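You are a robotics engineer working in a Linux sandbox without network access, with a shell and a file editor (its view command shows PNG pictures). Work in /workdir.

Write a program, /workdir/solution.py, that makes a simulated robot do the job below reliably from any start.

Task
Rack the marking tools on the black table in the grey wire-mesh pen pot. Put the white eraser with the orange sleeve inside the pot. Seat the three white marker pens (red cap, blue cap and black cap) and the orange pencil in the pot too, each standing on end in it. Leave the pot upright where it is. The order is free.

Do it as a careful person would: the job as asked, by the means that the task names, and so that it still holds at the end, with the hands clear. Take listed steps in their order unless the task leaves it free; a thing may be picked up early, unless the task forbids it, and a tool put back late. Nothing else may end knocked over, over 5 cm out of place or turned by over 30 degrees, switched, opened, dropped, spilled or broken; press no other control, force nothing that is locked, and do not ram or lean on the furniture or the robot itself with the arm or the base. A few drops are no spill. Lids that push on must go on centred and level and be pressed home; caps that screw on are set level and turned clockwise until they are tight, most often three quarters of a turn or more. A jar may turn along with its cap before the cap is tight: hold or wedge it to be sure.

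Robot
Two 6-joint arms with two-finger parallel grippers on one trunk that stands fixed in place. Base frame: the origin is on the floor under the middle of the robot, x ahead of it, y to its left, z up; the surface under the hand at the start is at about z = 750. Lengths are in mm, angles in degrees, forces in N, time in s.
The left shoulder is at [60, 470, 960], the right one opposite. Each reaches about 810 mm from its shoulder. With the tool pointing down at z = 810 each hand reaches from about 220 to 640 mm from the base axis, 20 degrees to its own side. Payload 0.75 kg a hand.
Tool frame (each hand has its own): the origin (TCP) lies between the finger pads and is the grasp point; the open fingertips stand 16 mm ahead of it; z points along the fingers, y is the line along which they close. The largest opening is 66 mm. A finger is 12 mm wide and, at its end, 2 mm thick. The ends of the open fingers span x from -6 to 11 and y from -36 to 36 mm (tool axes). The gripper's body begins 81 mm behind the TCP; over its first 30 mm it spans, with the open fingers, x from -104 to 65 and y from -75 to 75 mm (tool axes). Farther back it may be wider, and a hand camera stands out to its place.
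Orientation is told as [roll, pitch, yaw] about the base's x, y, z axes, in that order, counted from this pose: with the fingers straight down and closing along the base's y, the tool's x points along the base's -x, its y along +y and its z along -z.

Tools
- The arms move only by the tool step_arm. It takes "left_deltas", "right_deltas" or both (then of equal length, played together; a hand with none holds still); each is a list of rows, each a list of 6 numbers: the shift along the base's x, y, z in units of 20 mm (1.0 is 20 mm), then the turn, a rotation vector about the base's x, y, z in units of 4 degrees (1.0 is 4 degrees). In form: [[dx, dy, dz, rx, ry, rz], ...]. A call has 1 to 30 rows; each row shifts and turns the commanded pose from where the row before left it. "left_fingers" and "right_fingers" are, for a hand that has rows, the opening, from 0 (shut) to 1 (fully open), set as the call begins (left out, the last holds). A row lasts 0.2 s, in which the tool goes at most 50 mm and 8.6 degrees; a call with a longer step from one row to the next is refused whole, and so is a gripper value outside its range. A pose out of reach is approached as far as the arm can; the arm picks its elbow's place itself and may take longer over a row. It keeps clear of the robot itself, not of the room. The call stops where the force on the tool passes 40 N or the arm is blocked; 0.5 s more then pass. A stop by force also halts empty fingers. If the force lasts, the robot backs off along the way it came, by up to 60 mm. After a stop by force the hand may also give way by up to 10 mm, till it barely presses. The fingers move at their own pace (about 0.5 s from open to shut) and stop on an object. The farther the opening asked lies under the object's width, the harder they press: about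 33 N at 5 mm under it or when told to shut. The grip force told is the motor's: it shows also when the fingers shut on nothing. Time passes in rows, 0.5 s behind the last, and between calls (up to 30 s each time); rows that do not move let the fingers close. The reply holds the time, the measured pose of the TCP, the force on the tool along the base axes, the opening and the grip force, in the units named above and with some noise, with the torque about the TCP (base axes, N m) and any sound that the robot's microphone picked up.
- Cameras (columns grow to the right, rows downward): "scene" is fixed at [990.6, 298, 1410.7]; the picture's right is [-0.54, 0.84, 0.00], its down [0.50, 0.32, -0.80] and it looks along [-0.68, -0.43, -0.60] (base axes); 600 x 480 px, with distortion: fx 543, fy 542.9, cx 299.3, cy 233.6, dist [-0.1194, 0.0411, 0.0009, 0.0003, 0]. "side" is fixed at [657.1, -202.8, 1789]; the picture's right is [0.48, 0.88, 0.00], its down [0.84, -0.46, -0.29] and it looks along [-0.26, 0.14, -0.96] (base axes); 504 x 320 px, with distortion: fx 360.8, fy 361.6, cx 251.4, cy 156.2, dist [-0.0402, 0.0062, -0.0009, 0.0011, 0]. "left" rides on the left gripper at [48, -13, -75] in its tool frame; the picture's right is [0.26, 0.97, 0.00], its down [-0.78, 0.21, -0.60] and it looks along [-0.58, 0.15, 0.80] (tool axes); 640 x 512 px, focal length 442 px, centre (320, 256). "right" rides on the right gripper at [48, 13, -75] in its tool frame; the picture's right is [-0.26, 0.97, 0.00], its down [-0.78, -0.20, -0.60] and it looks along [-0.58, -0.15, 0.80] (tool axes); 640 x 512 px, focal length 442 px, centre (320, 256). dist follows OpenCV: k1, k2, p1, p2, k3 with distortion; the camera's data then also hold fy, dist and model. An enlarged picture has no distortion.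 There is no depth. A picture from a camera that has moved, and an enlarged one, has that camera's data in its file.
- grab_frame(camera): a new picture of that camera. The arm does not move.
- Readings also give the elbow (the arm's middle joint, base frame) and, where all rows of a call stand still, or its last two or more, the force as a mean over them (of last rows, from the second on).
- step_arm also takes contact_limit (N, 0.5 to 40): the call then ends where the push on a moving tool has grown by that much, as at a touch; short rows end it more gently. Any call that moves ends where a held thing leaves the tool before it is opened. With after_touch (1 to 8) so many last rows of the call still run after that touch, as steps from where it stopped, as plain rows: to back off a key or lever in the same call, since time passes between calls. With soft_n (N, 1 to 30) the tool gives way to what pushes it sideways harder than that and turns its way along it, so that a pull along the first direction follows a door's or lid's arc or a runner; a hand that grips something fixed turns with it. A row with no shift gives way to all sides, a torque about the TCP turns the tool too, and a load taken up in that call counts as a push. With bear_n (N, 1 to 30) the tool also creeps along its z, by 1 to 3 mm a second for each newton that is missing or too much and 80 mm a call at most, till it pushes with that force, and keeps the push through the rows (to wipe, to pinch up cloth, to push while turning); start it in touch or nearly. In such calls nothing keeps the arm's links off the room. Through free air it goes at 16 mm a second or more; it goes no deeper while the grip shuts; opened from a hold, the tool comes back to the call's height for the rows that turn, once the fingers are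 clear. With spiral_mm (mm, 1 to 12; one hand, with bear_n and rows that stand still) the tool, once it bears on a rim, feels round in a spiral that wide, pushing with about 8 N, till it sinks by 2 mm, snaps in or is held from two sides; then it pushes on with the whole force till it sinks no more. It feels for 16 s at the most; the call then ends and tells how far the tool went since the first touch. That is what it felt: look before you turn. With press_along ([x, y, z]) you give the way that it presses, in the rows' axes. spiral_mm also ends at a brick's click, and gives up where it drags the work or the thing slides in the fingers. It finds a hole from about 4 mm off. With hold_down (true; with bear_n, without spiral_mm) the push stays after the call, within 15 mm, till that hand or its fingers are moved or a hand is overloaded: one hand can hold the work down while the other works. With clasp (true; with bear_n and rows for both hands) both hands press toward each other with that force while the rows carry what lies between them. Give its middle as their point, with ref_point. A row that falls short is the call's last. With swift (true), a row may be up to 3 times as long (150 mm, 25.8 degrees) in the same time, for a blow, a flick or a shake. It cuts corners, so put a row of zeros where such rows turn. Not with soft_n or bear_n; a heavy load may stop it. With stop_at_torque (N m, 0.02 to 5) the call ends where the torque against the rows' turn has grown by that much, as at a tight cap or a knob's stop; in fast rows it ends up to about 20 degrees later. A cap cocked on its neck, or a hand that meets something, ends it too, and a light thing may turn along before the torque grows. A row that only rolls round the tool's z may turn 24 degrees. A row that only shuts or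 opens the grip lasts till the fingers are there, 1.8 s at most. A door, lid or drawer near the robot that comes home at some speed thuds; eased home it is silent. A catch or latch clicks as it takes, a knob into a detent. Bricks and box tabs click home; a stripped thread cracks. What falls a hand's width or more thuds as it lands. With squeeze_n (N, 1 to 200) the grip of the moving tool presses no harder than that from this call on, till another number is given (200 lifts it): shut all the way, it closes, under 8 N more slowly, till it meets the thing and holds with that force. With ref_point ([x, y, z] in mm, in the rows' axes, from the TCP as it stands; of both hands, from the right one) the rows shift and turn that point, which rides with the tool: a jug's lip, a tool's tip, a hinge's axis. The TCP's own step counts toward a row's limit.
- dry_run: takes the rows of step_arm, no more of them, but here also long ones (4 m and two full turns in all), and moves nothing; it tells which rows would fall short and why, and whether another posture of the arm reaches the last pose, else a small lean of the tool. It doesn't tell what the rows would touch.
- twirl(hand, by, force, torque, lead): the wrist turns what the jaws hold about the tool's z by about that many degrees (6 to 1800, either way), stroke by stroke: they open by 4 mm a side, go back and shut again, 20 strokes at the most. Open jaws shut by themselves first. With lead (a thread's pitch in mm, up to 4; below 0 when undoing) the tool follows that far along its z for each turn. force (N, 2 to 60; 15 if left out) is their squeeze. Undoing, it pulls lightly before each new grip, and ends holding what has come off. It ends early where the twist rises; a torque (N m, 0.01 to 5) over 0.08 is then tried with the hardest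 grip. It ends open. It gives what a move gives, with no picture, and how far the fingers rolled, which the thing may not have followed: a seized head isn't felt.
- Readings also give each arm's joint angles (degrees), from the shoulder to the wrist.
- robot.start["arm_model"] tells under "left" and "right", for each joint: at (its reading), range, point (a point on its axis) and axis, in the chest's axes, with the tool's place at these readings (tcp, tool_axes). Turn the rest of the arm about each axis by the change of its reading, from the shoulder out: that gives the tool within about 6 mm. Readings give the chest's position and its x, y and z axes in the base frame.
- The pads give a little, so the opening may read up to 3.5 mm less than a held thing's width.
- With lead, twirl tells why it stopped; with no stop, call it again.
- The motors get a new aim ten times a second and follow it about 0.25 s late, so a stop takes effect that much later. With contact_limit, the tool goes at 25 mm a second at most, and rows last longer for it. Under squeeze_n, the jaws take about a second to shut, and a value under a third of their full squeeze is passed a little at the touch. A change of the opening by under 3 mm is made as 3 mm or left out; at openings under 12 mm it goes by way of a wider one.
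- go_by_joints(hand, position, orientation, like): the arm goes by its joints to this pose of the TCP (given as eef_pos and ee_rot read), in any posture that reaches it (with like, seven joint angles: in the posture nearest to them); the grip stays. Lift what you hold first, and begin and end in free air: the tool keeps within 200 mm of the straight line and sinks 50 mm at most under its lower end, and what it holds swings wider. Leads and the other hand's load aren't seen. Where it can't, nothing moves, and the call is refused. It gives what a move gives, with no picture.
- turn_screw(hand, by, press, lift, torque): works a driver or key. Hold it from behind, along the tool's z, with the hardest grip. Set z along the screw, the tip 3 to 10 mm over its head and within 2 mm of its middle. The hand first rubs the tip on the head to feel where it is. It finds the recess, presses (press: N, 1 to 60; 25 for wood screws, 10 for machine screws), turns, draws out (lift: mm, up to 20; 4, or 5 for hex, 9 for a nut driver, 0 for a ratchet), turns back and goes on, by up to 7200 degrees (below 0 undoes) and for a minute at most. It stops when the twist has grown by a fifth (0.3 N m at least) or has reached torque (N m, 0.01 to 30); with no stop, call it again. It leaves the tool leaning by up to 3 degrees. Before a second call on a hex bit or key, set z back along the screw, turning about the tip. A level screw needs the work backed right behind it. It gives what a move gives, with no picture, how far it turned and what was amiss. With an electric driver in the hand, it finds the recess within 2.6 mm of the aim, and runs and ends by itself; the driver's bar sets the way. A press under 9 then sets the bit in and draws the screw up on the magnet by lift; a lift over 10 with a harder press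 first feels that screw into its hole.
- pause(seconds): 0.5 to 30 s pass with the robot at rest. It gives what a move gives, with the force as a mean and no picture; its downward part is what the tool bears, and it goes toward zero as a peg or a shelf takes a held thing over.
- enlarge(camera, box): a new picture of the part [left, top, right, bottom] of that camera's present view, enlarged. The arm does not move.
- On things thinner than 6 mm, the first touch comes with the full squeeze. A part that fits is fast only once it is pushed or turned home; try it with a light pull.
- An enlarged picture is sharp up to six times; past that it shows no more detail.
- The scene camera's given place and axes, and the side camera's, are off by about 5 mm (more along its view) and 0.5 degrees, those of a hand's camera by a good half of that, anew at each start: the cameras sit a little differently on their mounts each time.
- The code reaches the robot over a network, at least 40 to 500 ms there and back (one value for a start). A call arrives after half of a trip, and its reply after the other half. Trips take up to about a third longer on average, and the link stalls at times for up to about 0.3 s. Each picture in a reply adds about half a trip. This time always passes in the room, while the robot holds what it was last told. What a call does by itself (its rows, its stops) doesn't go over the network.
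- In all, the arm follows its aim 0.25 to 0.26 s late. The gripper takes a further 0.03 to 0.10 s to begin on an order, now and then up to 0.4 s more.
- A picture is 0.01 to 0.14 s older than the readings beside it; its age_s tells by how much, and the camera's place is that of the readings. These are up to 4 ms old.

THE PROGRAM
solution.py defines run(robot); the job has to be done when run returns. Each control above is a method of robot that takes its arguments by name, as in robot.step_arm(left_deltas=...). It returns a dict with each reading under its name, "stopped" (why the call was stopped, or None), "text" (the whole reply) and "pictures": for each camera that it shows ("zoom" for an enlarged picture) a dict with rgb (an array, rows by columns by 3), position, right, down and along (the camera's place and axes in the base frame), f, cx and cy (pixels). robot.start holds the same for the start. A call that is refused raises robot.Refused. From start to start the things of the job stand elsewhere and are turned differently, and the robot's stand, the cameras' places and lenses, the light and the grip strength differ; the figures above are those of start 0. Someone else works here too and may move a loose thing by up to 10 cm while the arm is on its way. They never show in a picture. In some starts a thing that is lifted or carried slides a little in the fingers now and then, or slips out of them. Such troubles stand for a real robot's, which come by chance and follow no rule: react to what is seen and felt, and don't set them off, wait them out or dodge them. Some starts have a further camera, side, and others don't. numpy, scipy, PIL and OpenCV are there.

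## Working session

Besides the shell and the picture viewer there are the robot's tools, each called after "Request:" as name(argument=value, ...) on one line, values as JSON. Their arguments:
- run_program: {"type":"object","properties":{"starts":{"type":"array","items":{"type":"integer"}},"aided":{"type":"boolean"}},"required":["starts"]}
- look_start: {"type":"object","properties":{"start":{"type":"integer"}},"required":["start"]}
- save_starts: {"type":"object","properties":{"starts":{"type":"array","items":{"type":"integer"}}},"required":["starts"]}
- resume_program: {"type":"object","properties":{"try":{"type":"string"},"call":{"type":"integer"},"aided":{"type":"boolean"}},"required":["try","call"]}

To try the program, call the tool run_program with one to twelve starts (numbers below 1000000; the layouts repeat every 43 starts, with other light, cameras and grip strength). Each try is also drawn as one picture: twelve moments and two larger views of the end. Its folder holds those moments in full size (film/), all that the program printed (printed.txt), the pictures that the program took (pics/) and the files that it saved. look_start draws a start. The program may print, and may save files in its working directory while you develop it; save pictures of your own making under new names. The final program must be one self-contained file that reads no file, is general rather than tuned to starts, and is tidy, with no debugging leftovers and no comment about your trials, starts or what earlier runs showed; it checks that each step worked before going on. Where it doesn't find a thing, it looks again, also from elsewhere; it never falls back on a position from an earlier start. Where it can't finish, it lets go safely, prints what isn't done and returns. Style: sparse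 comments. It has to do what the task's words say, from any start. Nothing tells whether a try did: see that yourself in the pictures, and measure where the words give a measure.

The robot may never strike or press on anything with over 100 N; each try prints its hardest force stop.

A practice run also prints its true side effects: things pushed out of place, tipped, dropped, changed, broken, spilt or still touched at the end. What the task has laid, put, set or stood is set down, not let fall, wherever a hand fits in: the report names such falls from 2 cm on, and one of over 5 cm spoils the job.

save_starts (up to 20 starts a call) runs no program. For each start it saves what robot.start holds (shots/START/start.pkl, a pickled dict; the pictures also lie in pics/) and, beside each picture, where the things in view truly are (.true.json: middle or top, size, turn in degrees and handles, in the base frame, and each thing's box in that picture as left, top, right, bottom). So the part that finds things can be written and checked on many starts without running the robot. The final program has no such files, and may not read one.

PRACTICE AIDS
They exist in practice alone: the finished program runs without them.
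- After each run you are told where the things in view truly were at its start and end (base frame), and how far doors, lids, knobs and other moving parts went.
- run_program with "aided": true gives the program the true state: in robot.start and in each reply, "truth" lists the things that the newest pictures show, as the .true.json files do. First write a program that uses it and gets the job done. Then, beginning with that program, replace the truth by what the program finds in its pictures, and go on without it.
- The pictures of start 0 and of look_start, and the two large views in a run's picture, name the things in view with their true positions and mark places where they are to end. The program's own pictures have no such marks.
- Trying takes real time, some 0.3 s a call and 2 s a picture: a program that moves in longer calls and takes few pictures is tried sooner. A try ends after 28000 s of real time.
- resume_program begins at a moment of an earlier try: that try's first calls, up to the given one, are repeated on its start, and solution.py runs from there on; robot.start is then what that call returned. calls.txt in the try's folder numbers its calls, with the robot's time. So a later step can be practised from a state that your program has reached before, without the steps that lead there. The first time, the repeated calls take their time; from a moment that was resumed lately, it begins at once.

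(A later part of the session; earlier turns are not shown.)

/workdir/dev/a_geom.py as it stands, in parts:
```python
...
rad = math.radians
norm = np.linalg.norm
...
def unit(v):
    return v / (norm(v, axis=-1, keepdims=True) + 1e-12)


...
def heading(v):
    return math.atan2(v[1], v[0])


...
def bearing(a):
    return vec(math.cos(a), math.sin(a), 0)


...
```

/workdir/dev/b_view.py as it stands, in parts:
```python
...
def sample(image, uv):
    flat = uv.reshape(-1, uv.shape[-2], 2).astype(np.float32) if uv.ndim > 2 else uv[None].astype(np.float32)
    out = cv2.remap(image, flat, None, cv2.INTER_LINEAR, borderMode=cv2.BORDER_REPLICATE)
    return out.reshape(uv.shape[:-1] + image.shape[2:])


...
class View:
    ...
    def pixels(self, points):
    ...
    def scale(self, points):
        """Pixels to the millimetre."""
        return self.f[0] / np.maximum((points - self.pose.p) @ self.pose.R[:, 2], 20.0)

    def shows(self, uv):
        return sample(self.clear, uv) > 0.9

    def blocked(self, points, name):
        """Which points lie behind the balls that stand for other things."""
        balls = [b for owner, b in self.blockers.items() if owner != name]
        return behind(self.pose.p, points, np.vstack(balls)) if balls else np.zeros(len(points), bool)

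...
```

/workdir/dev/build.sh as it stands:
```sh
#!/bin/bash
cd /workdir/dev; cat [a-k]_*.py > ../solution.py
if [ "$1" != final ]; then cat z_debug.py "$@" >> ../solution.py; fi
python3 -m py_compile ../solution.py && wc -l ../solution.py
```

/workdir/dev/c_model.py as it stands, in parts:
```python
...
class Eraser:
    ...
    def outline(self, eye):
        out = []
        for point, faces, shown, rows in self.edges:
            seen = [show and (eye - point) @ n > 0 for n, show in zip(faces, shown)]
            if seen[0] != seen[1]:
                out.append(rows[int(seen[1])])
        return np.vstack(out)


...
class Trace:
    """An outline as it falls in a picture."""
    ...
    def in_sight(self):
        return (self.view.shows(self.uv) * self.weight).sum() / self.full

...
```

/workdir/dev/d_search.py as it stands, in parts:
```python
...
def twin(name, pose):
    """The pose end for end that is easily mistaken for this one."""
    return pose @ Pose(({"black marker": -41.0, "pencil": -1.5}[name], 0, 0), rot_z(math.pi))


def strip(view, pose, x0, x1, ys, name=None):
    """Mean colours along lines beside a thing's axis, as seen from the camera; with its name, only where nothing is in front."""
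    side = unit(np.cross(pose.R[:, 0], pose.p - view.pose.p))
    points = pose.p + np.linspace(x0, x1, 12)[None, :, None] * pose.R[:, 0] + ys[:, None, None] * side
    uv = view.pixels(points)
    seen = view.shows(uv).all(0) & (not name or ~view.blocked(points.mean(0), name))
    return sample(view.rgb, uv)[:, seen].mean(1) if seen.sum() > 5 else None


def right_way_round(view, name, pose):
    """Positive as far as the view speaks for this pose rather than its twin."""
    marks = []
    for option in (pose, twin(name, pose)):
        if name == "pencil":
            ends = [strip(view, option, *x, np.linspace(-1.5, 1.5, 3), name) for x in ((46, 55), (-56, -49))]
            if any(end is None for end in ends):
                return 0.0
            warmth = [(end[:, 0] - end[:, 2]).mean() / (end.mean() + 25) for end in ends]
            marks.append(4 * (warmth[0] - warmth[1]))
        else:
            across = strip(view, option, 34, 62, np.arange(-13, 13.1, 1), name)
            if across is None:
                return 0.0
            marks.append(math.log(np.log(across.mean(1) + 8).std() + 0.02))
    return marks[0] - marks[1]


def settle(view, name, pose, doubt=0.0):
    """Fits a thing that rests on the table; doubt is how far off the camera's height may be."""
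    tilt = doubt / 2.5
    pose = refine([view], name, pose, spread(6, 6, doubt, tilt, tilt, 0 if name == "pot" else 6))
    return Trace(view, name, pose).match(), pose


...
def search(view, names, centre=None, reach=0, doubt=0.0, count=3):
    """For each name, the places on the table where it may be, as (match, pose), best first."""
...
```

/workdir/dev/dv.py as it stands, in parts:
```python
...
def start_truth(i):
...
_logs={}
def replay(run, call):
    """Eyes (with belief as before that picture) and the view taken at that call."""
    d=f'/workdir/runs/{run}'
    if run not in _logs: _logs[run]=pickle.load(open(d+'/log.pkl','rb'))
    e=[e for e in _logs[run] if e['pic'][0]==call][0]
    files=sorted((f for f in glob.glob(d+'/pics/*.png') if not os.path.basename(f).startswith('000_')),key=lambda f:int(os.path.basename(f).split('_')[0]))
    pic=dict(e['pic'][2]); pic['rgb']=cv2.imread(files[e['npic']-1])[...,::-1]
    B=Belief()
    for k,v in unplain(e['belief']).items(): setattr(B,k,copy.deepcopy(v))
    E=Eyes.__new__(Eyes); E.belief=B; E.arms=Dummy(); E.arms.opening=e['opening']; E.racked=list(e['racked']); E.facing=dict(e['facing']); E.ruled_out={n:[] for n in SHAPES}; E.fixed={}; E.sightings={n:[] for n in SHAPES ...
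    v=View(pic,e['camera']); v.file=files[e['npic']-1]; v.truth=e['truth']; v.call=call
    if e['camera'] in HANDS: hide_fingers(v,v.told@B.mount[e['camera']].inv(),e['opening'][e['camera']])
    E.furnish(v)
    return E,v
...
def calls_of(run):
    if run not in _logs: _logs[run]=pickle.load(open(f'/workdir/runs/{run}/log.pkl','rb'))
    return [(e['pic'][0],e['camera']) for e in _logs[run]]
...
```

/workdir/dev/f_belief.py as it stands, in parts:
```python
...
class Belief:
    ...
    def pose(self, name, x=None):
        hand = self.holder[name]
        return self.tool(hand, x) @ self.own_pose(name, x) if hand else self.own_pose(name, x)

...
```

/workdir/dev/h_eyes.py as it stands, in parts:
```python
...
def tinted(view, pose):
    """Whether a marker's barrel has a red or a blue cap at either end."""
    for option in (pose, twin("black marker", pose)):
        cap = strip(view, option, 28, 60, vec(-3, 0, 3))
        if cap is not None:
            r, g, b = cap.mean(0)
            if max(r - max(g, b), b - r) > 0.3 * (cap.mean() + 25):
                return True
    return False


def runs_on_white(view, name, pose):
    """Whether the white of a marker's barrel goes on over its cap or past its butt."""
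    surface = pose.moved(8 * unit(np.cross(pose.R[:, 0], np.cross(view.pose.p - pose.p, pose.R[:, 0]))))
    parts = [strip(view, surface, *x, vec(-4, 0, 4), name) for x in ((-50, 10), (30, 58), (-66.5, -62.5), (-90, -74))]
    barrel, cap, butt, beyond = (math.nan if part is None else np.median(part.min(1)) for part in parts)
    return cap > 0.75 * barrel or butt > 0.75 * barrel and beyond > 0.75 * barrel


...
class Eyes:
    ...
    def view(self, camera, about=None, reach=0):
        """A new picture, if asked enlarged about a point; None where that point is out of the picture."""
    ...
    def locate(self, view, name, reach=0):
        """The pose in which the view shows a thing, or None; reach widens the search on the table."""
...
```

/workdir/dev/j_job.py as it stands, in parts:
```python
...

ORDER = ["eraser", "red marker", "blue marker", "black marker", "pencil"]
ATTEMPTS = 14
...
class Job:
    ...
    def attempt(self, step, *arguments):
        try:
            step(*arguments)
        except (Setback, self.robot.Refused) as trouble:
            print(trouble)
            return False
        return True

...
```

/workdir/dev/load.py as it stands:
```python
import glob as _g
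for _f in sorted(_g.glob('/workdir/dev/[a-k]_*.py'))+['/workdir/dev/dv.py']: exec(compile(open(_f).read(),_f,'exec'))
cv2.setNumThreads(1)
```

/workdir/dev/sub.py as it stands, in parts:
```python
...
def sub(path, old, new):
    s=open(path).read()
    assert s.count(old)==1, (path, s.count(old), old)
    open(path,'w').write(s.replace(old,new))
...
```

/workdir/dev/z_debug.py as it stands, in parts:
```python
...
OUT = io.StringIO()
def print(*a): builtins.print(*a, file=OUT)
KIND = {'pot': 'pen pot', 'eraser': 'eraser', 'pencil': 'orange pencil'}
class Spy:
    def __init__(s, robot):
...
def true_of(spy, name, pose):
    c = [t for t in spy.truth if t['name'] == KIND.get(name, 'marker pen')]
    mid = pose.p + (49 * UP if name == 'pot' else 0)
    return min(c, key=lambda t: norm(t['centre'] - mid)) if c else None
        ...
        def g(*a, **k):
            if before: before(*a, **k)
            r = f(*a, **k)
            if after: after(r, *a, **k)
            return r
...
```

View /tmp/a.jpg

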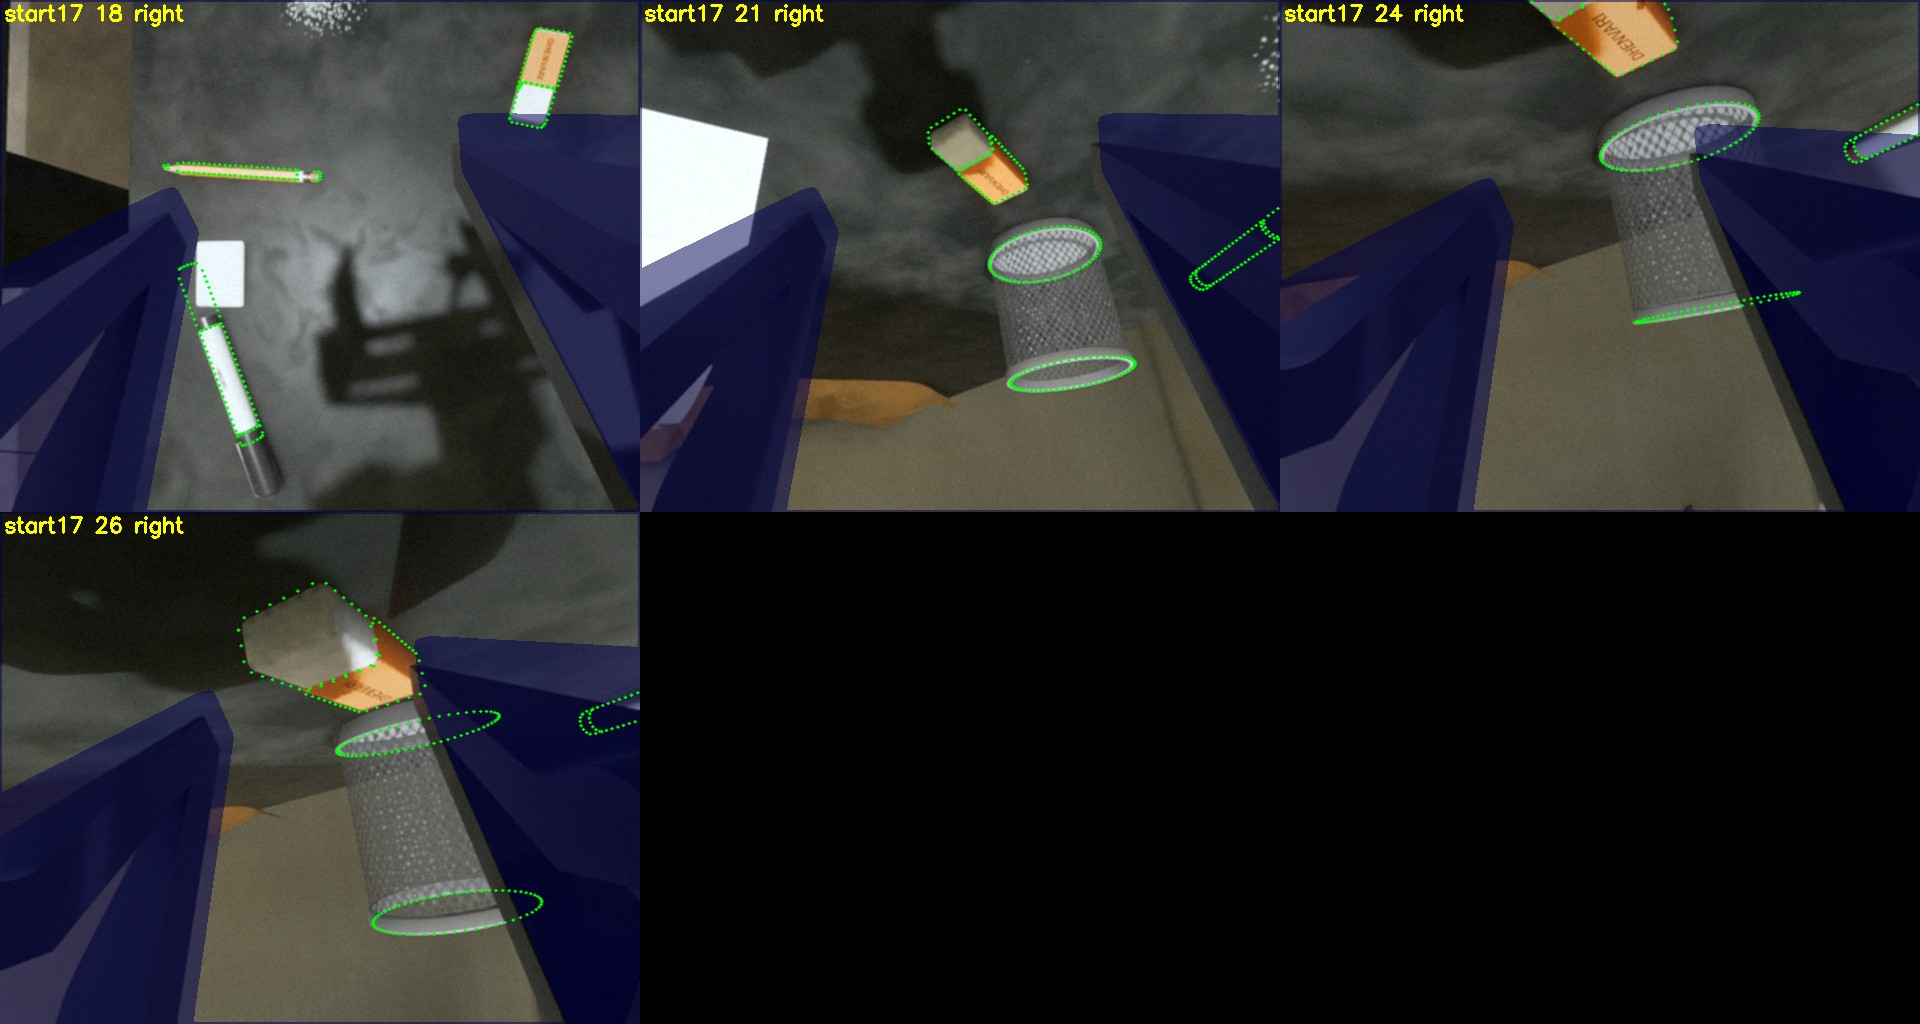

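```bash
cd /workdir/dev && ls ../runs | sed 's/_start.*//' | sort | uniq -c && cat > t40.py <<'EOF'
exec(open('load.py').read())
# dataset of strips for the black marker
data=[]
for d in sorted(glob.glob('/workdir/runs/01[0135]_start*')):
    run=os.path.basename(d)
    if not os.path.exists(d+'/log.pkl'): continue
    try: calls=calls_of(run)
    except Exception as e: print(run,e); continue
    n=0
    for c,cam in calls:
        e=[e for e in _logs[run] if e['pic'][0]==c][0]
        if 'black marker' not in e['belief']['base'] or e['belief']['holder']['black marker'] or 'black marker' in e['racked']: continue
        try: E,v=replay(run,c)
        except Exception as ex: break
        P=E.belief.pose('black marker')
        if Trace(v,'black marker',P).in_sight()<0.5: continue
        ts=[t for t in v.truth if t['name']=='marker pen' and norm(np.array(t['centre'])-P.p)<55 and t['centre'][2]<765]
        if not ts: continue
        t=min(ts,key=lambda t:norm(np.array(t['centre'])-P.p))
        Q=E.locate(v,'black marker')
        if Q is None: continue
        if Q.R[:,0]@bearing(rad(t['yaw']))<0: Q=twin('black marker',Q)
        Q=settle(v,'black marker',Q,2)[1]
        prof=[]
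        for option in (Q,twin('black marker',Q)):
            side=unit(np.cross(option.R[:,0],option.p-v.pose.p))
            pts=option.p+np.arange(-60,80,1.)[None,:,None]*option.R[:,0]+np.arange(-16,16.1,1)[:,None,None]*side
            uv=v.pixels(pts); seen=v.shows(uv[3:-3]).all(0)&~v.blocked(pts.mean(0),'black marker')
            prof.append((sample(v.rgb,uv).astype(np.float16),seen))
        data.append(dict(run=run,call=c,cam=cam,scale=v.scale(Q.p),prof=prof,old=right_way_round(v,'black marker',Q))); n+=1
    print(run,n,flush=True)
pickle.dump(data,open('/tmp/black.pkl','wb'))
EOF
timeout 570 python3 t40.py 2>&1 | tail -50
```

```text
      1 003
      1 004
      1 005
      2 006
      1 007
      2 008
      1 009
      2 010
      8 011
     10 012
     10 013
      2 014
      6 015
010_start0 38
010_start19 27
011_start0 67
011_start1 54
011_start2 19
011_start3 40
011_start4 47
011_start5 14
011_start6 16
011_start7 23
013_start1 13
013_start10 15
013_start14 16
013_start16 28
013_start17 16
013_start18 14
013_start19 29
013_start20 35
013_start21 0
013_start22 25
015_start14 19
015_start17 2
015_start21 22
015_start22 21
015_start26 17
015_start7 18
```

```bash
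cd /workdir/dev && cat > t41.py <<'EOF'
import pickle, numpy as np, math, cv2
np.set_printoptions(precision=2,suppress=True,linewidth=200)
D=pickle.load(open('/tmp/black.pkl','rb'))
def prof(p,x0,x1):
    rgb,seen=p; rgb=rgb.astype(float)[3:-3,x0+60:x1+61]; s=seen[x0+60:x1+61]
    if s.mean()<0.5: return None
    return np.log(rgb[:,s].mean((1,2))+8)
def old(p):
    a=prof(p,34,62); return None if a is None else math.log(a.std()+0.02)
def mins(p,parts=((26,38),(38,50),(50,62))):
    a=[prof(p,*x) for x in parts]
    if any(x is None for x in a): return None
    return math.log(min(x.std() for x in a)+0.02)
def cov(p,parts=((27,38),(51,62))):
    a=[prof(p,*x) for x in parts]
    if any(x is None for x in a): return None
    c=np.cov(a,bias=True)
    return math.log(math.sqrt(max(c.min(),0))+0.03)
def cov2(p): return cov(p,((30,40),(52,62)))
def cov3(p): return cov(p,((27,38),(39,50),(51,62)))
for f in (old,mins,cov,cov2,cov3):
    res=[]
    for d in D:
        a,b=f(d['prof'][0]),f(d['prof'][1])
        if a is not None and b is not None: res.append((a-b,d))
    e=np.array([r[0] for r in res]); sc=np.array([r[1]['scale'] for r in res])
    print(f.__name__,len(e),'wrong',(e<0).sum(),'near wrong',((e<0)&(sc>1)).sum(),'of',(sc>1).sum(),'pct',np.percentile(e,[1,5,20,50]))
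    print('    ',[(r[1]['run'],r[1]['call'],r[1]['cam'][:2],round(r[0],1)) for r in res if r[0]<-0.1])
EOF
python3 t41.py
```

```text
old 311 wrong 19 near wrong 12 of 175 pct [-0.61 -0.07  0.85  1.7 ]
     [('010_start19', 198, 'ri', -0.2), ('011_start1', 420, 'ri', -0.3), ('011_start2', 11, 'le', -0.1), ('013_start14', 299, 'ri', -0.2), ('013_start16', 220, 'ri', -0.5), ('013_start17', 4, 'sc', -0.4), ('013_start17', 5, 'si', -1.0), ('013_start17', 71, 'sc', -0.4), ('013_start17', 196, 'ri', -0.6), ('013_start18', 202, 'le', -0.5), ('013_start19', 201, 'ri', -0.2), ('013_start22', 139, 'le', -0.8), ('015_start14', 272, 'ri', -0.3), ('015_start14', 294, 'ri', -0.3), ('015_start22', 93, 'le', -1.0)]
mins 288 wrong 15 near wrong 9 of 157 pct [-0.46  0.    0.97  1.74]
     [('010_start19', 198, 'ri', -0.5), ('011_start2', 307, 'le', -0.3), ('013_start14', 299, 'ri', -0.2), ('013_start16', 220, 'ri', -0.3), ('013_start17', 4, 'sc', -0.3), ('013_start17', 5, 'si', -0.9), ('013_start17', 71, 'sc', -0.3), ('013_start17', 196, 'ri', -0.6), ('013_start18', 202, 'le', -0.4), ('013_start19', 201, 'ri', -0.5), ('013_start22', 139, 'le', -0.1), ('015_start14', 272, 'ri', -0.4), ('015_start14', 294, 'ri', -0.4), ('015_start26', 93, 'le', -0.1)]
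cov 291 wrong 20 near wrong 13 of 160 pct [-1.47 -0.28  0.94  1.8 ]
     [('010_start19', 198, 'ri', -2.1), ('011_start1', 420, 'ri', -2.3), ('011_start2', 11, 'le', -0.6), ('011_start2', 307, 'le', -0.3), ('011_start7', 267, 'le', -1.7), ('013_start14', 299, 'ri', -0.5), ('013_start16', 220, 'ri', -1.0), ('013_start17', 4, 'sc', -0.3), ('013_start17', 5, 'si', -0.9), ('013_start17', 71, 'sc', -0.3), ('013_start17', 196, 'ri', -0.8), ('013_start18', 202, 'le', -0.2), ('013_start19', 201, 'ri', -1.4), ('013_start20', 258, 'le', -0.3), ('013_start22', 139, 'le', -0.4), ('015_start14', 272, 'ri', -0.3), ('015_start14', 289, 'ri', -0.6), ('015_start14', 294, 'ri', -0.3), ('015_start21', 169, 'le', -0.3), ('015_start22', 93, 'le', -0.5)]
cov2 289 wrong 20 near wrong 14 of 159 pct [-0.96 -0.32  0.97  1.73]
     [('010_start19', 198, 'ri', -0.8), ('011_start1', 420, 'ri', -0.9), ('011_start2', 11, 'le', -0.6), ('011_start2', 307, 'le', -0.2), ('011_start7', 267, 'le', -1.7), ('013_start14', 299, 'ri', -0.3), ('013_start16', 215, 'ri', -0.7), ('013_start16', 220, 'ri', -1.0), ('013_start17', 4, 'sc', -0.4), ('013_start17', 5, 'si', -1.0), ('013_start17', 71, 'sc', -0.4), ('013_start17', 196, 'ri', -0.7), ('013_start19', 201, 'ri', -0.8), ('013_start20', 258, 'le', -1.4), ('013_start22', 139, 'le', -0.7), ('015_start14', 272, 'ri', -0.1), ('015_start14', 289, 'ri', -0.4), ('015_start14', 294, 'ri', -0.2), ('015_start22', 93, 'le', -0.8)]
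cov3 288 wrong 18 near wrong 11 of 157 pct [-1.08 -0.28  0.95  1.85]
     [('010_start19', 198, 'ri', -2.1), ('011_start2', 11, 'le', -0.6), ('011_start2', 307, 'le', -0.3), ('011_start7', 267, 'le', -1.7), ('013_start14', 299, 'ri', -0.5), ('013_start16', 220, 'ri', -1.0), ('013_start17', 4, 'sc', -0.3), ('013_start17', 5, 'si', -0.9), ('013_start17', 71, 'sc', -0.3), ('013_start17', 196, 'ri', -0.5), ('013_start18', 202, 'le', -0.3), ('013_start19', 201, 'ri', -1.4), ('013_start20', 258, 'le', -0.3), ('013_start22', 139, 'le', -0.4), ('015_start14', 272, 'ri', -0.3), ('015_start14', 294, 'ri', -0.3), ('015_start21', 169, 'le', -0.3), ('015_start22', 93, 'le', -0.5)]
```

```bash
cd /workdir/dev && cat > t42.py <<'EOF'
exec(open('t41.py').read().split('for f in')[0])
rows=[]
res=[(old(d['prof'][0])-old(d['prof'][1]),d) for d in D if old(d['prof'][0]) is not None and old(d['prof'][1]) is not None]
res.sort(key=lambda r:r[0])
for e,d in res[:30]+res[60::20][:12]:
    im=np.clip(d['prof'][0][0].astype(float),0,255); im2=np.clip(d['prof'][1][0].astype(float),0,255)
    # true frame x=-60..80 ; twin strip reversed gives x=-121..19
    full=np.hstack([im2[::-1,::-1][:,:60],im])
    full=(255*(full/255)**0.6).astype(np.uint8)[...,::-1]
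    full=cv2.resize(full,None,fx=3,fy=3,interpolation=cv2.INTER_LINEAR).copy()
    cv2.putText(full,f"{d['run'][:3]}_{d['run'][9:]} {d['call']} {d['cam'][:2]} {e:.1f} s{d['scale']:.1f}",(2,12),0,0.45,(0,255,255),1); rows.append(full)
n=14
cv2.imwrite('/tmp/a.jpg',np.hstack([np.vstack(rows[i:i+n]) for i in range(0,42,n)]))
EOF
python3 t42.py
```

```text
(no output)
```

View /tmp/a.jpg

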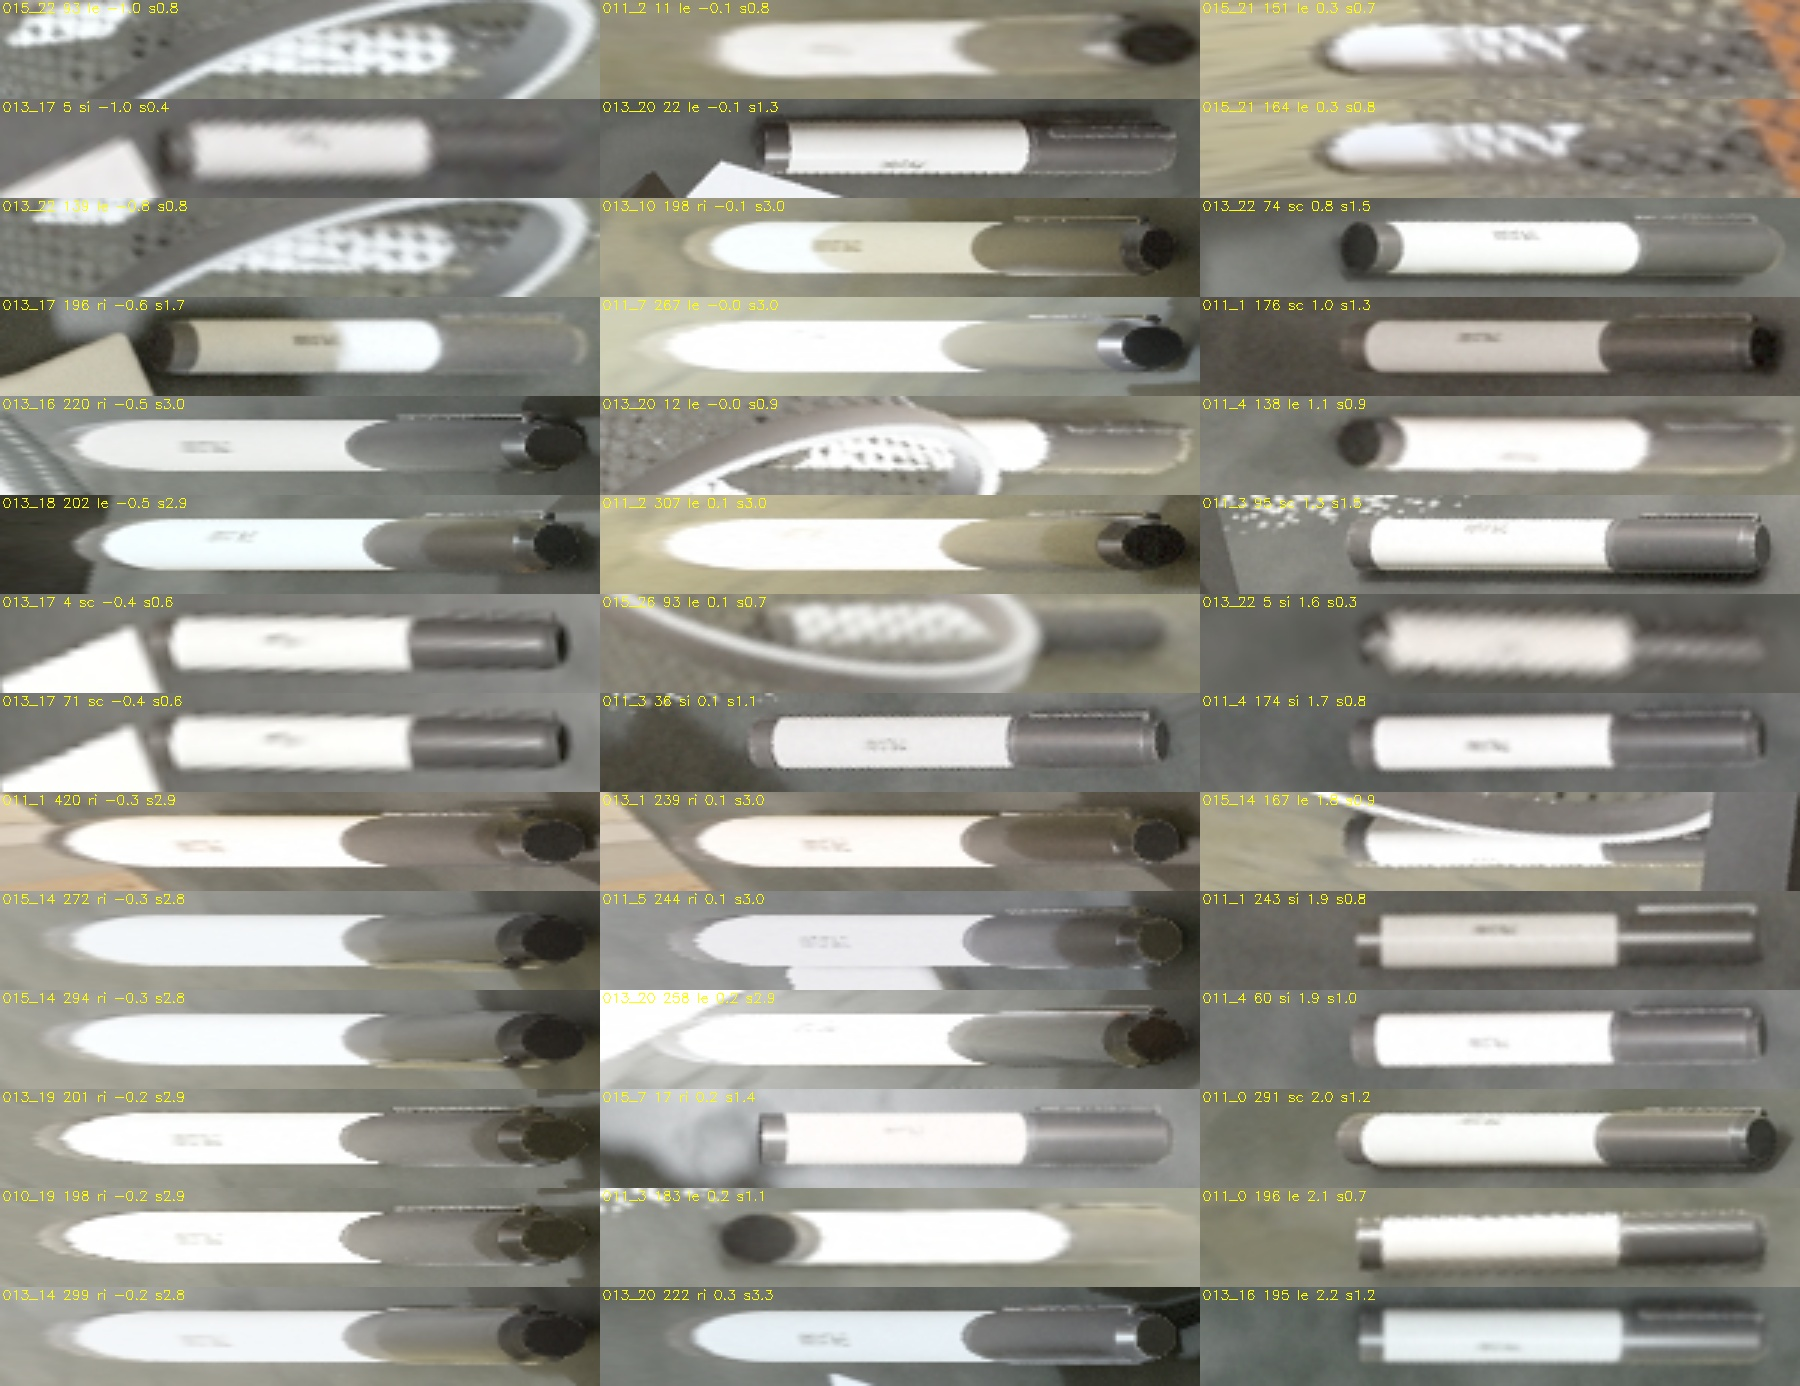

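```bash
cd /workdir/dev && cat > t43.py <<'EOF'
exec(open('t41.py').read().split('for f in')[0])
def patch(p,x0=30,x1=60,n=12):
    rgb,seen=p; k=np.round(np.linspace(x0,x1,n)).astype(int)+60; rgb=rgb.astype(float)[3:-3,k]; s=seen[k]
    if s.sum()<=5: return None
    return np.log(rgb[:,s].mean(2)+8)
def mk(k,e,x0=30,x1=60,med=False):
    def f(p):
        L=patch(p,x0,x1)
        if L is None: return None
        L=L-L.mean(0); pr=np.median(L,1) if med else L.mean(1)
        return math.log(pr.std()+0.02)-k*math.log((L-pr[:,None]).std()+e)
    f.__name__=f'k{k} e{e} {x0}-{x1} {med}'; return f
def sym(k,e):
    def f(p):
        L=patch(p)
        if L is None: return None
        L=L-L.mean(0); pr=L.mean(1); g=np.abs(pr[4:]-pr[:-4])
        edge=min(g[:5].max(),g[-5:].max())
        return math.log(edge+0.02)*.5+.5*math.log(pr.std()+0.02)-k*math.log((L-pr[:,None]).std()+e)
    f.__name__=f'sym k{k} e{e}'; return f
for f in (old,mk(.5,.03),mk(1,.03),mk(1,.06),mk(1,.03,34,62),mk(1,.03,28,56),mk(1.3,.05),mk(1,.03,med=True),sym(1,.03),sym(.7,.03)):
    res=[]
    for d in D:
        a,b=f(d['prof'][0]),f(d['prof'][1])
        if a is not None and b is not None: res.append((a-b,d))
    e=np.array([r[0] for r in res]); sc=np.array([r[1]['scale'] for r in res])
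    print(f.__name__,len(e),'wrong',(e<0).sum(),'mid wrong',((e<0)&(sc<2.5)).sum(),'pct',np.percentile(e,[1,5,20,50]))
    print('    ',[(r[1]['run'][:3]+r[1]['run'][9:],r[1]['call'],r[1]['cam'][:2],round(r[0],1)) for r in res if r[0]<0 and r[1]['scale']<2.5])
EOF
python3 t43.py
```

```text
old 311 wrong 19 mid wrong 9 pct [-0.61 -0.07  0.85  1.7 ]
     [('0112', 11, 'le', -0.1), ('01317', 4, 'sc', -0.4), ('01317', 5, 'si', -1.0), ('01317', 71, 'sc', -0.4), ('01317', 196, 'ri', -0.6), ('01320', 12, 'le', -0.0), ('01320', 22, 'le', -0.1), ('01322', 139, 'le', -0.8), ('01522', 93, 'le', -1.0)]
k0.5 e0.03 30-60 False 326 wrong 18 mid wrong 5 pct [-0.63 -0.23  0.68  1.42]
     [('0112', 11, 'le', -0.4), ('0117', 222, 'ri', -0.4), ('01317', 5, 'si', -0.4), ('01322', 139, 'le', -0.7), ('01522', 93, 'le', -0.7)]
k1 e0.03 30-60 False 326 wrong 18 mid wrong 4 pct [-0.82 -0.16  0.71  1.42]
     [('0112', 11, 'le', -0.6), ('01322', 139, 'le', -0.7), ('01521', 169, 'le', -0.2), ('01522', 93, 'le', -0.5)]
k1 e0.06 30-60 False 326 wrong 20 mid wrong 6 pct [-0.74 -0.09  0.7   1.44]
     [('0112', 11, 'le', -0.6), ('0117', 222, 'ri', -0.1), ('01317', 5, 'si', -0.0), ('01322', 139, 'le', -0.7), ('01521', 169, 'le', -0.1), ('01522', 93, 'le', -0.5)]
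k1 e0.03 34-62 False 314 wrong 22 mid wrong 9 pct [-0.71 -0.28  0.59  1.13]
     [('0100', 68, 'le', -0.2), ('0112', 11, 'le', -0.4), ('0117', 261, 'le', -0.3), ('01310', 179, 'le', -0.0), ('01320', 215, 'ri', -0.3), ('01320', 217, 'ri', -0.7), ('01322', 139, 'le', -1.1), ('01521', 169, 'le', -0.5), ('01522', 93, 'le', -0.7)]
k1 e0.03 28-56 False 335 wrong 20 mid wrong 4 pct [-1.   -0.26  0.71  1.45]
     [('0112', 11, 'le', -0.7), ('01322', 139, 'le', -0.4), ('01521', 169, 'le', -0.1), ('01522', 93, 'le', -0.2)]
k1.3 e0.05 30-60 False 326 wrong 20 mid wrong 6 pct [-0.93 -0.23  0.69  1.44]
     [('0111', 371, 'le', -0.1), ('0112', 11, 'le', -0.7), ('0131', 191, 'le', -0.2), ('01322', 139, 'le', -0.7), ('01521', 169, 'le', -0.3), ('01522', 93, 'le', -0.4)]
k1 e0.03 30-60 True 326 wrong 19 mid wrong 5 pct [-1.06 -0.14  0.82  1.5 ]
     [('0112', 11, 'le', -0.2), ('01317', 234, 'le', -0.0), ('01322', 139, 'le', -0.9), ('01521', 169, 'le', -0.0), ('01522', 93, 'le', -0.7)]
sym k1 e0.03 326 wrong 21 mid wrong 6 pct [-1.02 -0.16  0.81  1.53]
     [('0100', 68, 'le', -0.0), ('0112', 11, 'le', -0.8), ('0131', 191, 'le', -0.0), ('01322', 139, 'le', -0.4), ('01521', 169, 'le', -0.4), ('01522', 93, 'le', -0.3)]
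sym k0.7 e0.03 326 wrong 18 mid wrong 4 pct [-0.83 -0.07  0.86  1.47]
     [('0112', 11, 'le', -0.6), ('01322', 139, 'le', -0.4), ('01521', 169, 'le', -0.1), ('01522', 93, 'le', -0.4)]
```

```bash
cd /workdir/dev && python3 - <<'EOF'
from sub import *
sub('d_search.py', '''    """Mean colours along lines beside a thing's axis, as seen from the camera; with its name, only where nothing is in front."""''',
 '''    """Colours along lines beside a thing's axis; with its name, only where nothing is in front."""''')
sub('d_search.py', "return sample(view.rgb, uv)[:, seen].mean(1) if seen.sum() > 5 else None", "return sample(view.rgb, uv)[:, seen] if seen.sum() > 5 else None")
sub('d_search.py', "warmth = [(end[:, 0] - end[:, 2]).mean() / (end.mean() + 25) for end in ends]", "warmth = [(end[..., 0] - end[..., 2]).mean() / (end.mean() + 25) for end in ends]")
sub('d_search.py', """            across = strip(view, option, 34, 62, np.arange(-13, 13.1, 1), name)
            if across is None:
                return 0.0
            marks.append(math.log(np.log(across.mean(1) + 8).std() + 0.02))
    return marks[0] - marks[1]""", """            cap = strip(view, option, 30, 60, np.arange(-13, 13.1, 1), name)
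            if cap is None:
                return 0.0
            level = np.log(cap.mean(2) + 8)
            level -= level.mean(0)
            profile = level.mean(1, keepdims=True)
            marks.append(math.log((profile.std() + 0.02) / ((level - profile).std() + 0.03)))
    return (marks[0] - marks[1]) * (1 - (unit(pose.p - view.pose.p) @ pose.R[:, 0]) ** 2)""")
sub('h_eyes.py', "r, g, b = cap.mean(0)", "r, g, b = cap.mean((0, 1))")
sub('h_eyes.py', "np.median(part.min(1))", "np.median(part.min(2))")
sub('c_model.py', """                out.append(rows[int(seen[1])])
        return np.vstack(out)""", """                out.append(rows[int(seen[1])])
        return np.vstack(out or rows)""")
sub('j_job.py', "except (Setback, self.robot.Refused) as trouble:", "except (Setback, self.robot.Refused, ArithmeticError, ValueError, cv2.error) as trouble:")
sub('z_debug.py', "def print(*a): builtins.print(*a, file=OUT)", """def print(*a):
    if a and isinstance(a[0], (ArithmeticError, ValueError, cv2.error)): builtins.print(traceback.format_exc(), file=OUT)
    builtins.print(*a, file=OUT)""")
EOF
cat t10.py; timeout 560 python3 t10.py 2>&1 | tail -40
```

```text
exec(open('load.py').read())
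cv2.setNumThreads(1)
cam=sys.argv[1]
for i in range(30):
    s,tr=start_truth(i); v=View(s['pictures'][cam],cam); t0=time.time()
    r=search(v,list(SHAPES)); line=f'{i:2d} {time.time()-t0:.0f}s'
    for n in SHAPES:
        near=lambda P: norm(P.p-tr[n].p)<(35 if n=='pot' or P.R[:,0]@tr[n].R[:,0]>0 else 70) and (n=='pot' or abs(P.R[:,0]@tr[n].R[:,0])>.95)
        good=[(m,P) for m,P in r[n] if near(P)]; bad=[m for m,P in r[n] if not near(P)]
        g=good[0][0] if good else 0;b=max(bad+[0]); line+=f' | {n[:5]} {g:.2f} {b:.2f}'+('!' if g<b+.1 else ' ')
        if n in('pencil','black marker'): line+=f'{right_way_round(v,n,good[0][1])*np.sign(good[0][1].R[:,0]@tr[n].R[:,0]):5.1f}' if good else '     '
    print(line)
Traceback (most recent call last):
  File "/workdir/dev/t10.py", line 3, in <module>
    cam=sys.argv[1]
        ~~~~~~~~^^^
IndexError: list index out of range
```

```bash
cd /workdir/dev && (timeout 570 python3 t10.py scene > /tmp/sc.txt 2>&1 & timeout 570 python3 t10.py side > /tmp/si.txt 2>&1; wait); cat /tmp/sc.txt; awk -F'|' '{print $1,$4,$7}' /tmp/si.txt
```

```text
 0 12s | pot 0.66 0.00  | erase 0.78 0.22  | penci 0.94 0.00   0.5 | red m 0.92 0.17  | blue  0.85 0.11  | black 0.67 0.58!  1.3
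 1 12s | pot 0.58 0.00  | erase 0.72 0.31  | penci 0.92 0.00   1.1 | red m 0.92 0.20  | blue  0.78 0.00  | black 0.69 0.51   0.8
 2 13s | pot 0.46 0.05  | erase 0.79 0.33  | penci 0.95 0.00   0.7 | red m 0.91 0.16  | blue  0.77 0.00  | black 0.77 0.53   1.7
 3 13s | pot 0.62 0.00  | erase 0.85 0.63  | penci 0.79 0.00   1.0 | red m 0.90 0.37  | blue  0.00 0.88! | black 0.69 0.50   0.9
 4 12s | pot 0.47 0.22  | erase 0.71 0.71! | penci 0.91 0.00   0.7 | red m 0.95 0.18  | blue  0.91 0.35  | black 0.80 0.52   1.2
 5 12s | pot 0.63 0.02  | erase 0.82 0.25  | penci 0.95 0.00   1.1 | red m 0.93 0.19  | blue  0.85 0.22  | black 0.63 0.61!  1.0
 6 12s | pot 0.48 0.01  | erase 0.87 0.40  | penci 0.86 0.00   1.5 | red m 0.90 0.33  | blue  0.86 0.30  | black 0.71 0.53   2.4
 7 13s | pot 0.53 0.00  | erase 0.89 0.33  | penci 0.90 0.00   0.8 | red m 0.96 0.28  | blue  0.93 0.22  | black 0.67 0.57!  1.6
 8 12s | pot 0.62 0.00  | erase 0.79 0.34  | penci 0.93 0.00   1.6 | red m 0.88 0.09  | blue  0.83 0.00  | black 0.64 0.49   1.7
 9 12s | pot 0.61 0.12  | erase 0.74 0.26  | penci 0.88 0.00   0.2 | red m 0.91 0.54  | blue  0.82 0.32  | black 0.61 0.59!  0.4
10 12s | pot 0.63 0.00  | erase 0.76 0.32  | penci 0.79 0.00  -0.4 | red m 0.95 0.00  | blue  0.80 0.20  | black 0.66 0.53   1.6
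11 13s | pot 0.55 0.01  | erase 0.82 0.52  | penci 0.91 0.00   1.1 | red m 0.94 0.34  | blue  0.85 0.22  | black 0.82 0.51   1.7
12 13s | pot 0.38 0.00  | erase 0.93 0.59  | penci 0.78 0.17   0.7 | red m 0.90 0.21  | blue  0.90 0.23  | black 0.66 0.49   2.2
13 12s | pot 0.49 0.00  | erase 0.60 0.39  | penci 0.86 0.00  -1.7 | red m 0.90 0.27  | blue  0.86 0.26  | black 0.75 0.54   1.8
14 13s | pot 0.63 0.00  | erase 0.70 0.28  | penci 0.88 0.18   0.9 | red m 0.93 0.18  | blue  0.85 0.26  | black 0.62 0.51   0.9
15 13s | pot 0.55 0.03  | erase 0.74 0.35  | penci 0.91 0.00   1.1 | red m 0.91 0.25  | blue  0.81 0.00  | black 0.71 0.60   2.8
16 12s | pot 0.62 0.02  | erase 0.78 0.49  | penci 0.92 0.00   1.7 | red m 0.93 0.22  | blue  0.64 0.00  | black 0.79 0.54   1.1
17 12s | pot 0.65 0.05  | erase 0.87 0.42  | penci 0.92 0.00   1.8 | red m 0.94 0.31  | blue  0.84 0.37  | black 0.92 0.51   0.6
18 11s | pot 0.65 0.02  | erase 0.80 0.65  | penci 0.76 0.00  -0.5 | red m 0.89 0.20  | blue  0.91 0.00  | black 0.72 0.62   0.5
19 13s | pot 0.49 0.01  | erase 0.63 0.52  | penci 0.81 0.00   0.8 | red m 0.91 0.22  | blue  0.90 0.34  | black 0.79 0.54   1.9
20 13s | pot 0.55 0.01  | erase 0.83 0.29  | penci 0.97 0.00   1.7 | red m 0.92 0.36  | blue  0.91 0.40  | black 0.84 0.50   1.3
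21 12s | pot 0.60 0.02  | erase 0.72 0.41  | penci 0.93 0.24   0.7 | red m 0.92 0.16  | blue  0.85 0.14  | black 0.64 0.58!  1.1
22 12s | pot 0.66 0.00  | erase 0.91 0.40  | penci 0.90 0.00   0.6 | red m 0.93 0.35  | blue  0.78 0.11  | black 0.65 0.53   0.4
23 12s | pot 0.52 0.02  | erase 0.81 0.31  | penci 0.89 0.00   1.5 | red m 0.94 0.19  | blue  0.83 0.00  | black 0.85 0.51   1.8
24 12s | pot 0.65 0.05  | erase 0.80 0.34  | penci 0.96 0.00   2.1 | red m 0.94 0.21  | blue  0.80 0.00  | black 0.83 0.50   1.8
25 13s | pot 0.56 0.00  | erase 0.93 0.36  | penci 0.91 0.00   1.1 | red m 0.89 0.20  | blue  0.81 0.21  | black 0.87 0.52   2.2
26 12s | pot 0.56 0.05  | erase 0.70 0.30  | penci 0.89 0.00   0.0 | red m 0.93 0.38  | blue  0.78 0.00  | black 0.69 0.49   1.7
27 13s | pot 0.53 0.03  | erase 0.80 0.19  | penci 0.91 0.00   1.4 | red m 0.90 0.25  | blue  0.73 0.28  | black 0.71 0.54   2.2
28 13s | pot 0.65 0.04  | erase 0.78 0.22  | penci 0.88 0.00   0.2 | red m 0.91 0.44  | blue  0.85 0.26  | black 0.72 0.54   0.2
29 13s | pot 0.53 0.05  | erase 0.83 0.41  | penci 0.89 0.00   1.6 | red m 0.90 0.29  | blue  0.93 0.16  | black 0.79 0.53   0.7
 0 12s   penci 0.79 0.00   1.0   black 0.78 0.55   2.0
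 1 12s   penci 0.00 0.00!        black 0.00 0.53!     
 2 13s   penci 0.00 0.00!        black 0.72 0.52   1.5
 3 13s   penci 0.84 0.00   0.3   black 0.70 0.50   1.1
 4 12s   penci 0.83 0.00   1.7   black 0.66 0.52   1.1
 5 12s   penci 0.51 0.00   0.8   black 0.65 0.69!  1.0
 6 13s   penci 0.73 0.00   2.2   black 0.81 0.54   2.2
 7 13s   penci 0.89 0.23   0.8   black 0.87 0.52   1.4
 8 12s   penci 0.94 0.00   1.2   black 0.64 0.54!  0.2
 9 12s   penci 0.56 0.00  -1.6   black 0.00 0.53!     
10 12s   penci 0.71 0.00   0.2   black 0.63 0.69!  0.5
11 13s   penci 0.00 0.00!        black 0.68 0.54   1.8
12 13s   penci 0.79 0.00   0.5   black 0.79 0.54   1.5
13 12s   penci 0.71 0.00   4.5   black 0.00 0.59!     
14 12s   penci 0.72 0.00   0.8   black 0.81 0.53   1.7
15 13s   penci 0.31 0.17   1.3   black 0.65 0.65!  0.3
16 13s   penci 0.57 0.29   1.2   black 0.74 0.62   1.6
17 12s   penci 0.81 0.00   1.3   black 0.68 0.57  -0.1
18 12s   penci 0.39 0.00  -1.0   black 0.74 0.66!  0.9
19 13s   penci 0.77 0.00   1.8   black 0.75 0.54   0.7
20 13s   penci 0.75 0.01   1.2   black 0.72 0.74!  1.7
21 12s   penci 0.87 0.00   0.8   black 0.64 0.56!  0.6
22 11s   penci 0.38 0.00   0.0   black 0.63 0.52   1.0
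23 12s   penci 0.45 0.06  -1.4   black 0.65 0.52   1.9
24 12s   penci 0.72 0.00   1.2   black 0.85 0.55   1.6
25 12s   penci 0.64 0.00   0.4   black 0.00 0.54!     
26 13s   penci 0.00 0.29!        black 0.73 0.54   0.7
27 14s   penci 0.68 0.00   2.1   black 0.80 0.51   1.6
28 13s   penci 0.61 0.07  -3.7   black 0.00 0.54!     
29 12s   penci 0.64 0.00   2.0   black 0.60 0.52! -0.1
```

```bash
cd /workdir/dev && ./build.sh && python3 - <<'EOF'
exec(open('load.py').read())
s,tr=start_truth(3); v=View(s['pictures']['scene'],'scene')
print({n:(P.p,round(math.degrees(heading(P.R[:,0])))) for n,P in tr.items()})
print([(m,P.p,math.degrees(heading(P.R[:,0]))) for m,P in search(v,['blue marker'])['blue marker']])
EOF
```

```text
2224 ../solution.py
{'eraser': (array([532., 120., 756.]), -24), 'pot': (array([569., 245., 750.]), -97), 'pencil': (array([350. , 197. , 753.6]), -41), 'blue marker': (array([243., 350., 759.]), 81), 'black marker': (array([434.,  87., 759.]), -85), 'red marker': (array([452., 356., 759.]), -86)}
[(np.float64(0.8841431437863592), array([207.3, 355.5, 759. ]), 82.02053804085239), (np.float64(0.884031060294317), array([207.3, 355.6, 759. ]), 81.84223883504578), (np.float64(0.02026766726625709), array([183.7, 301.1, 759. ]), -36.80952717688487)]
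```

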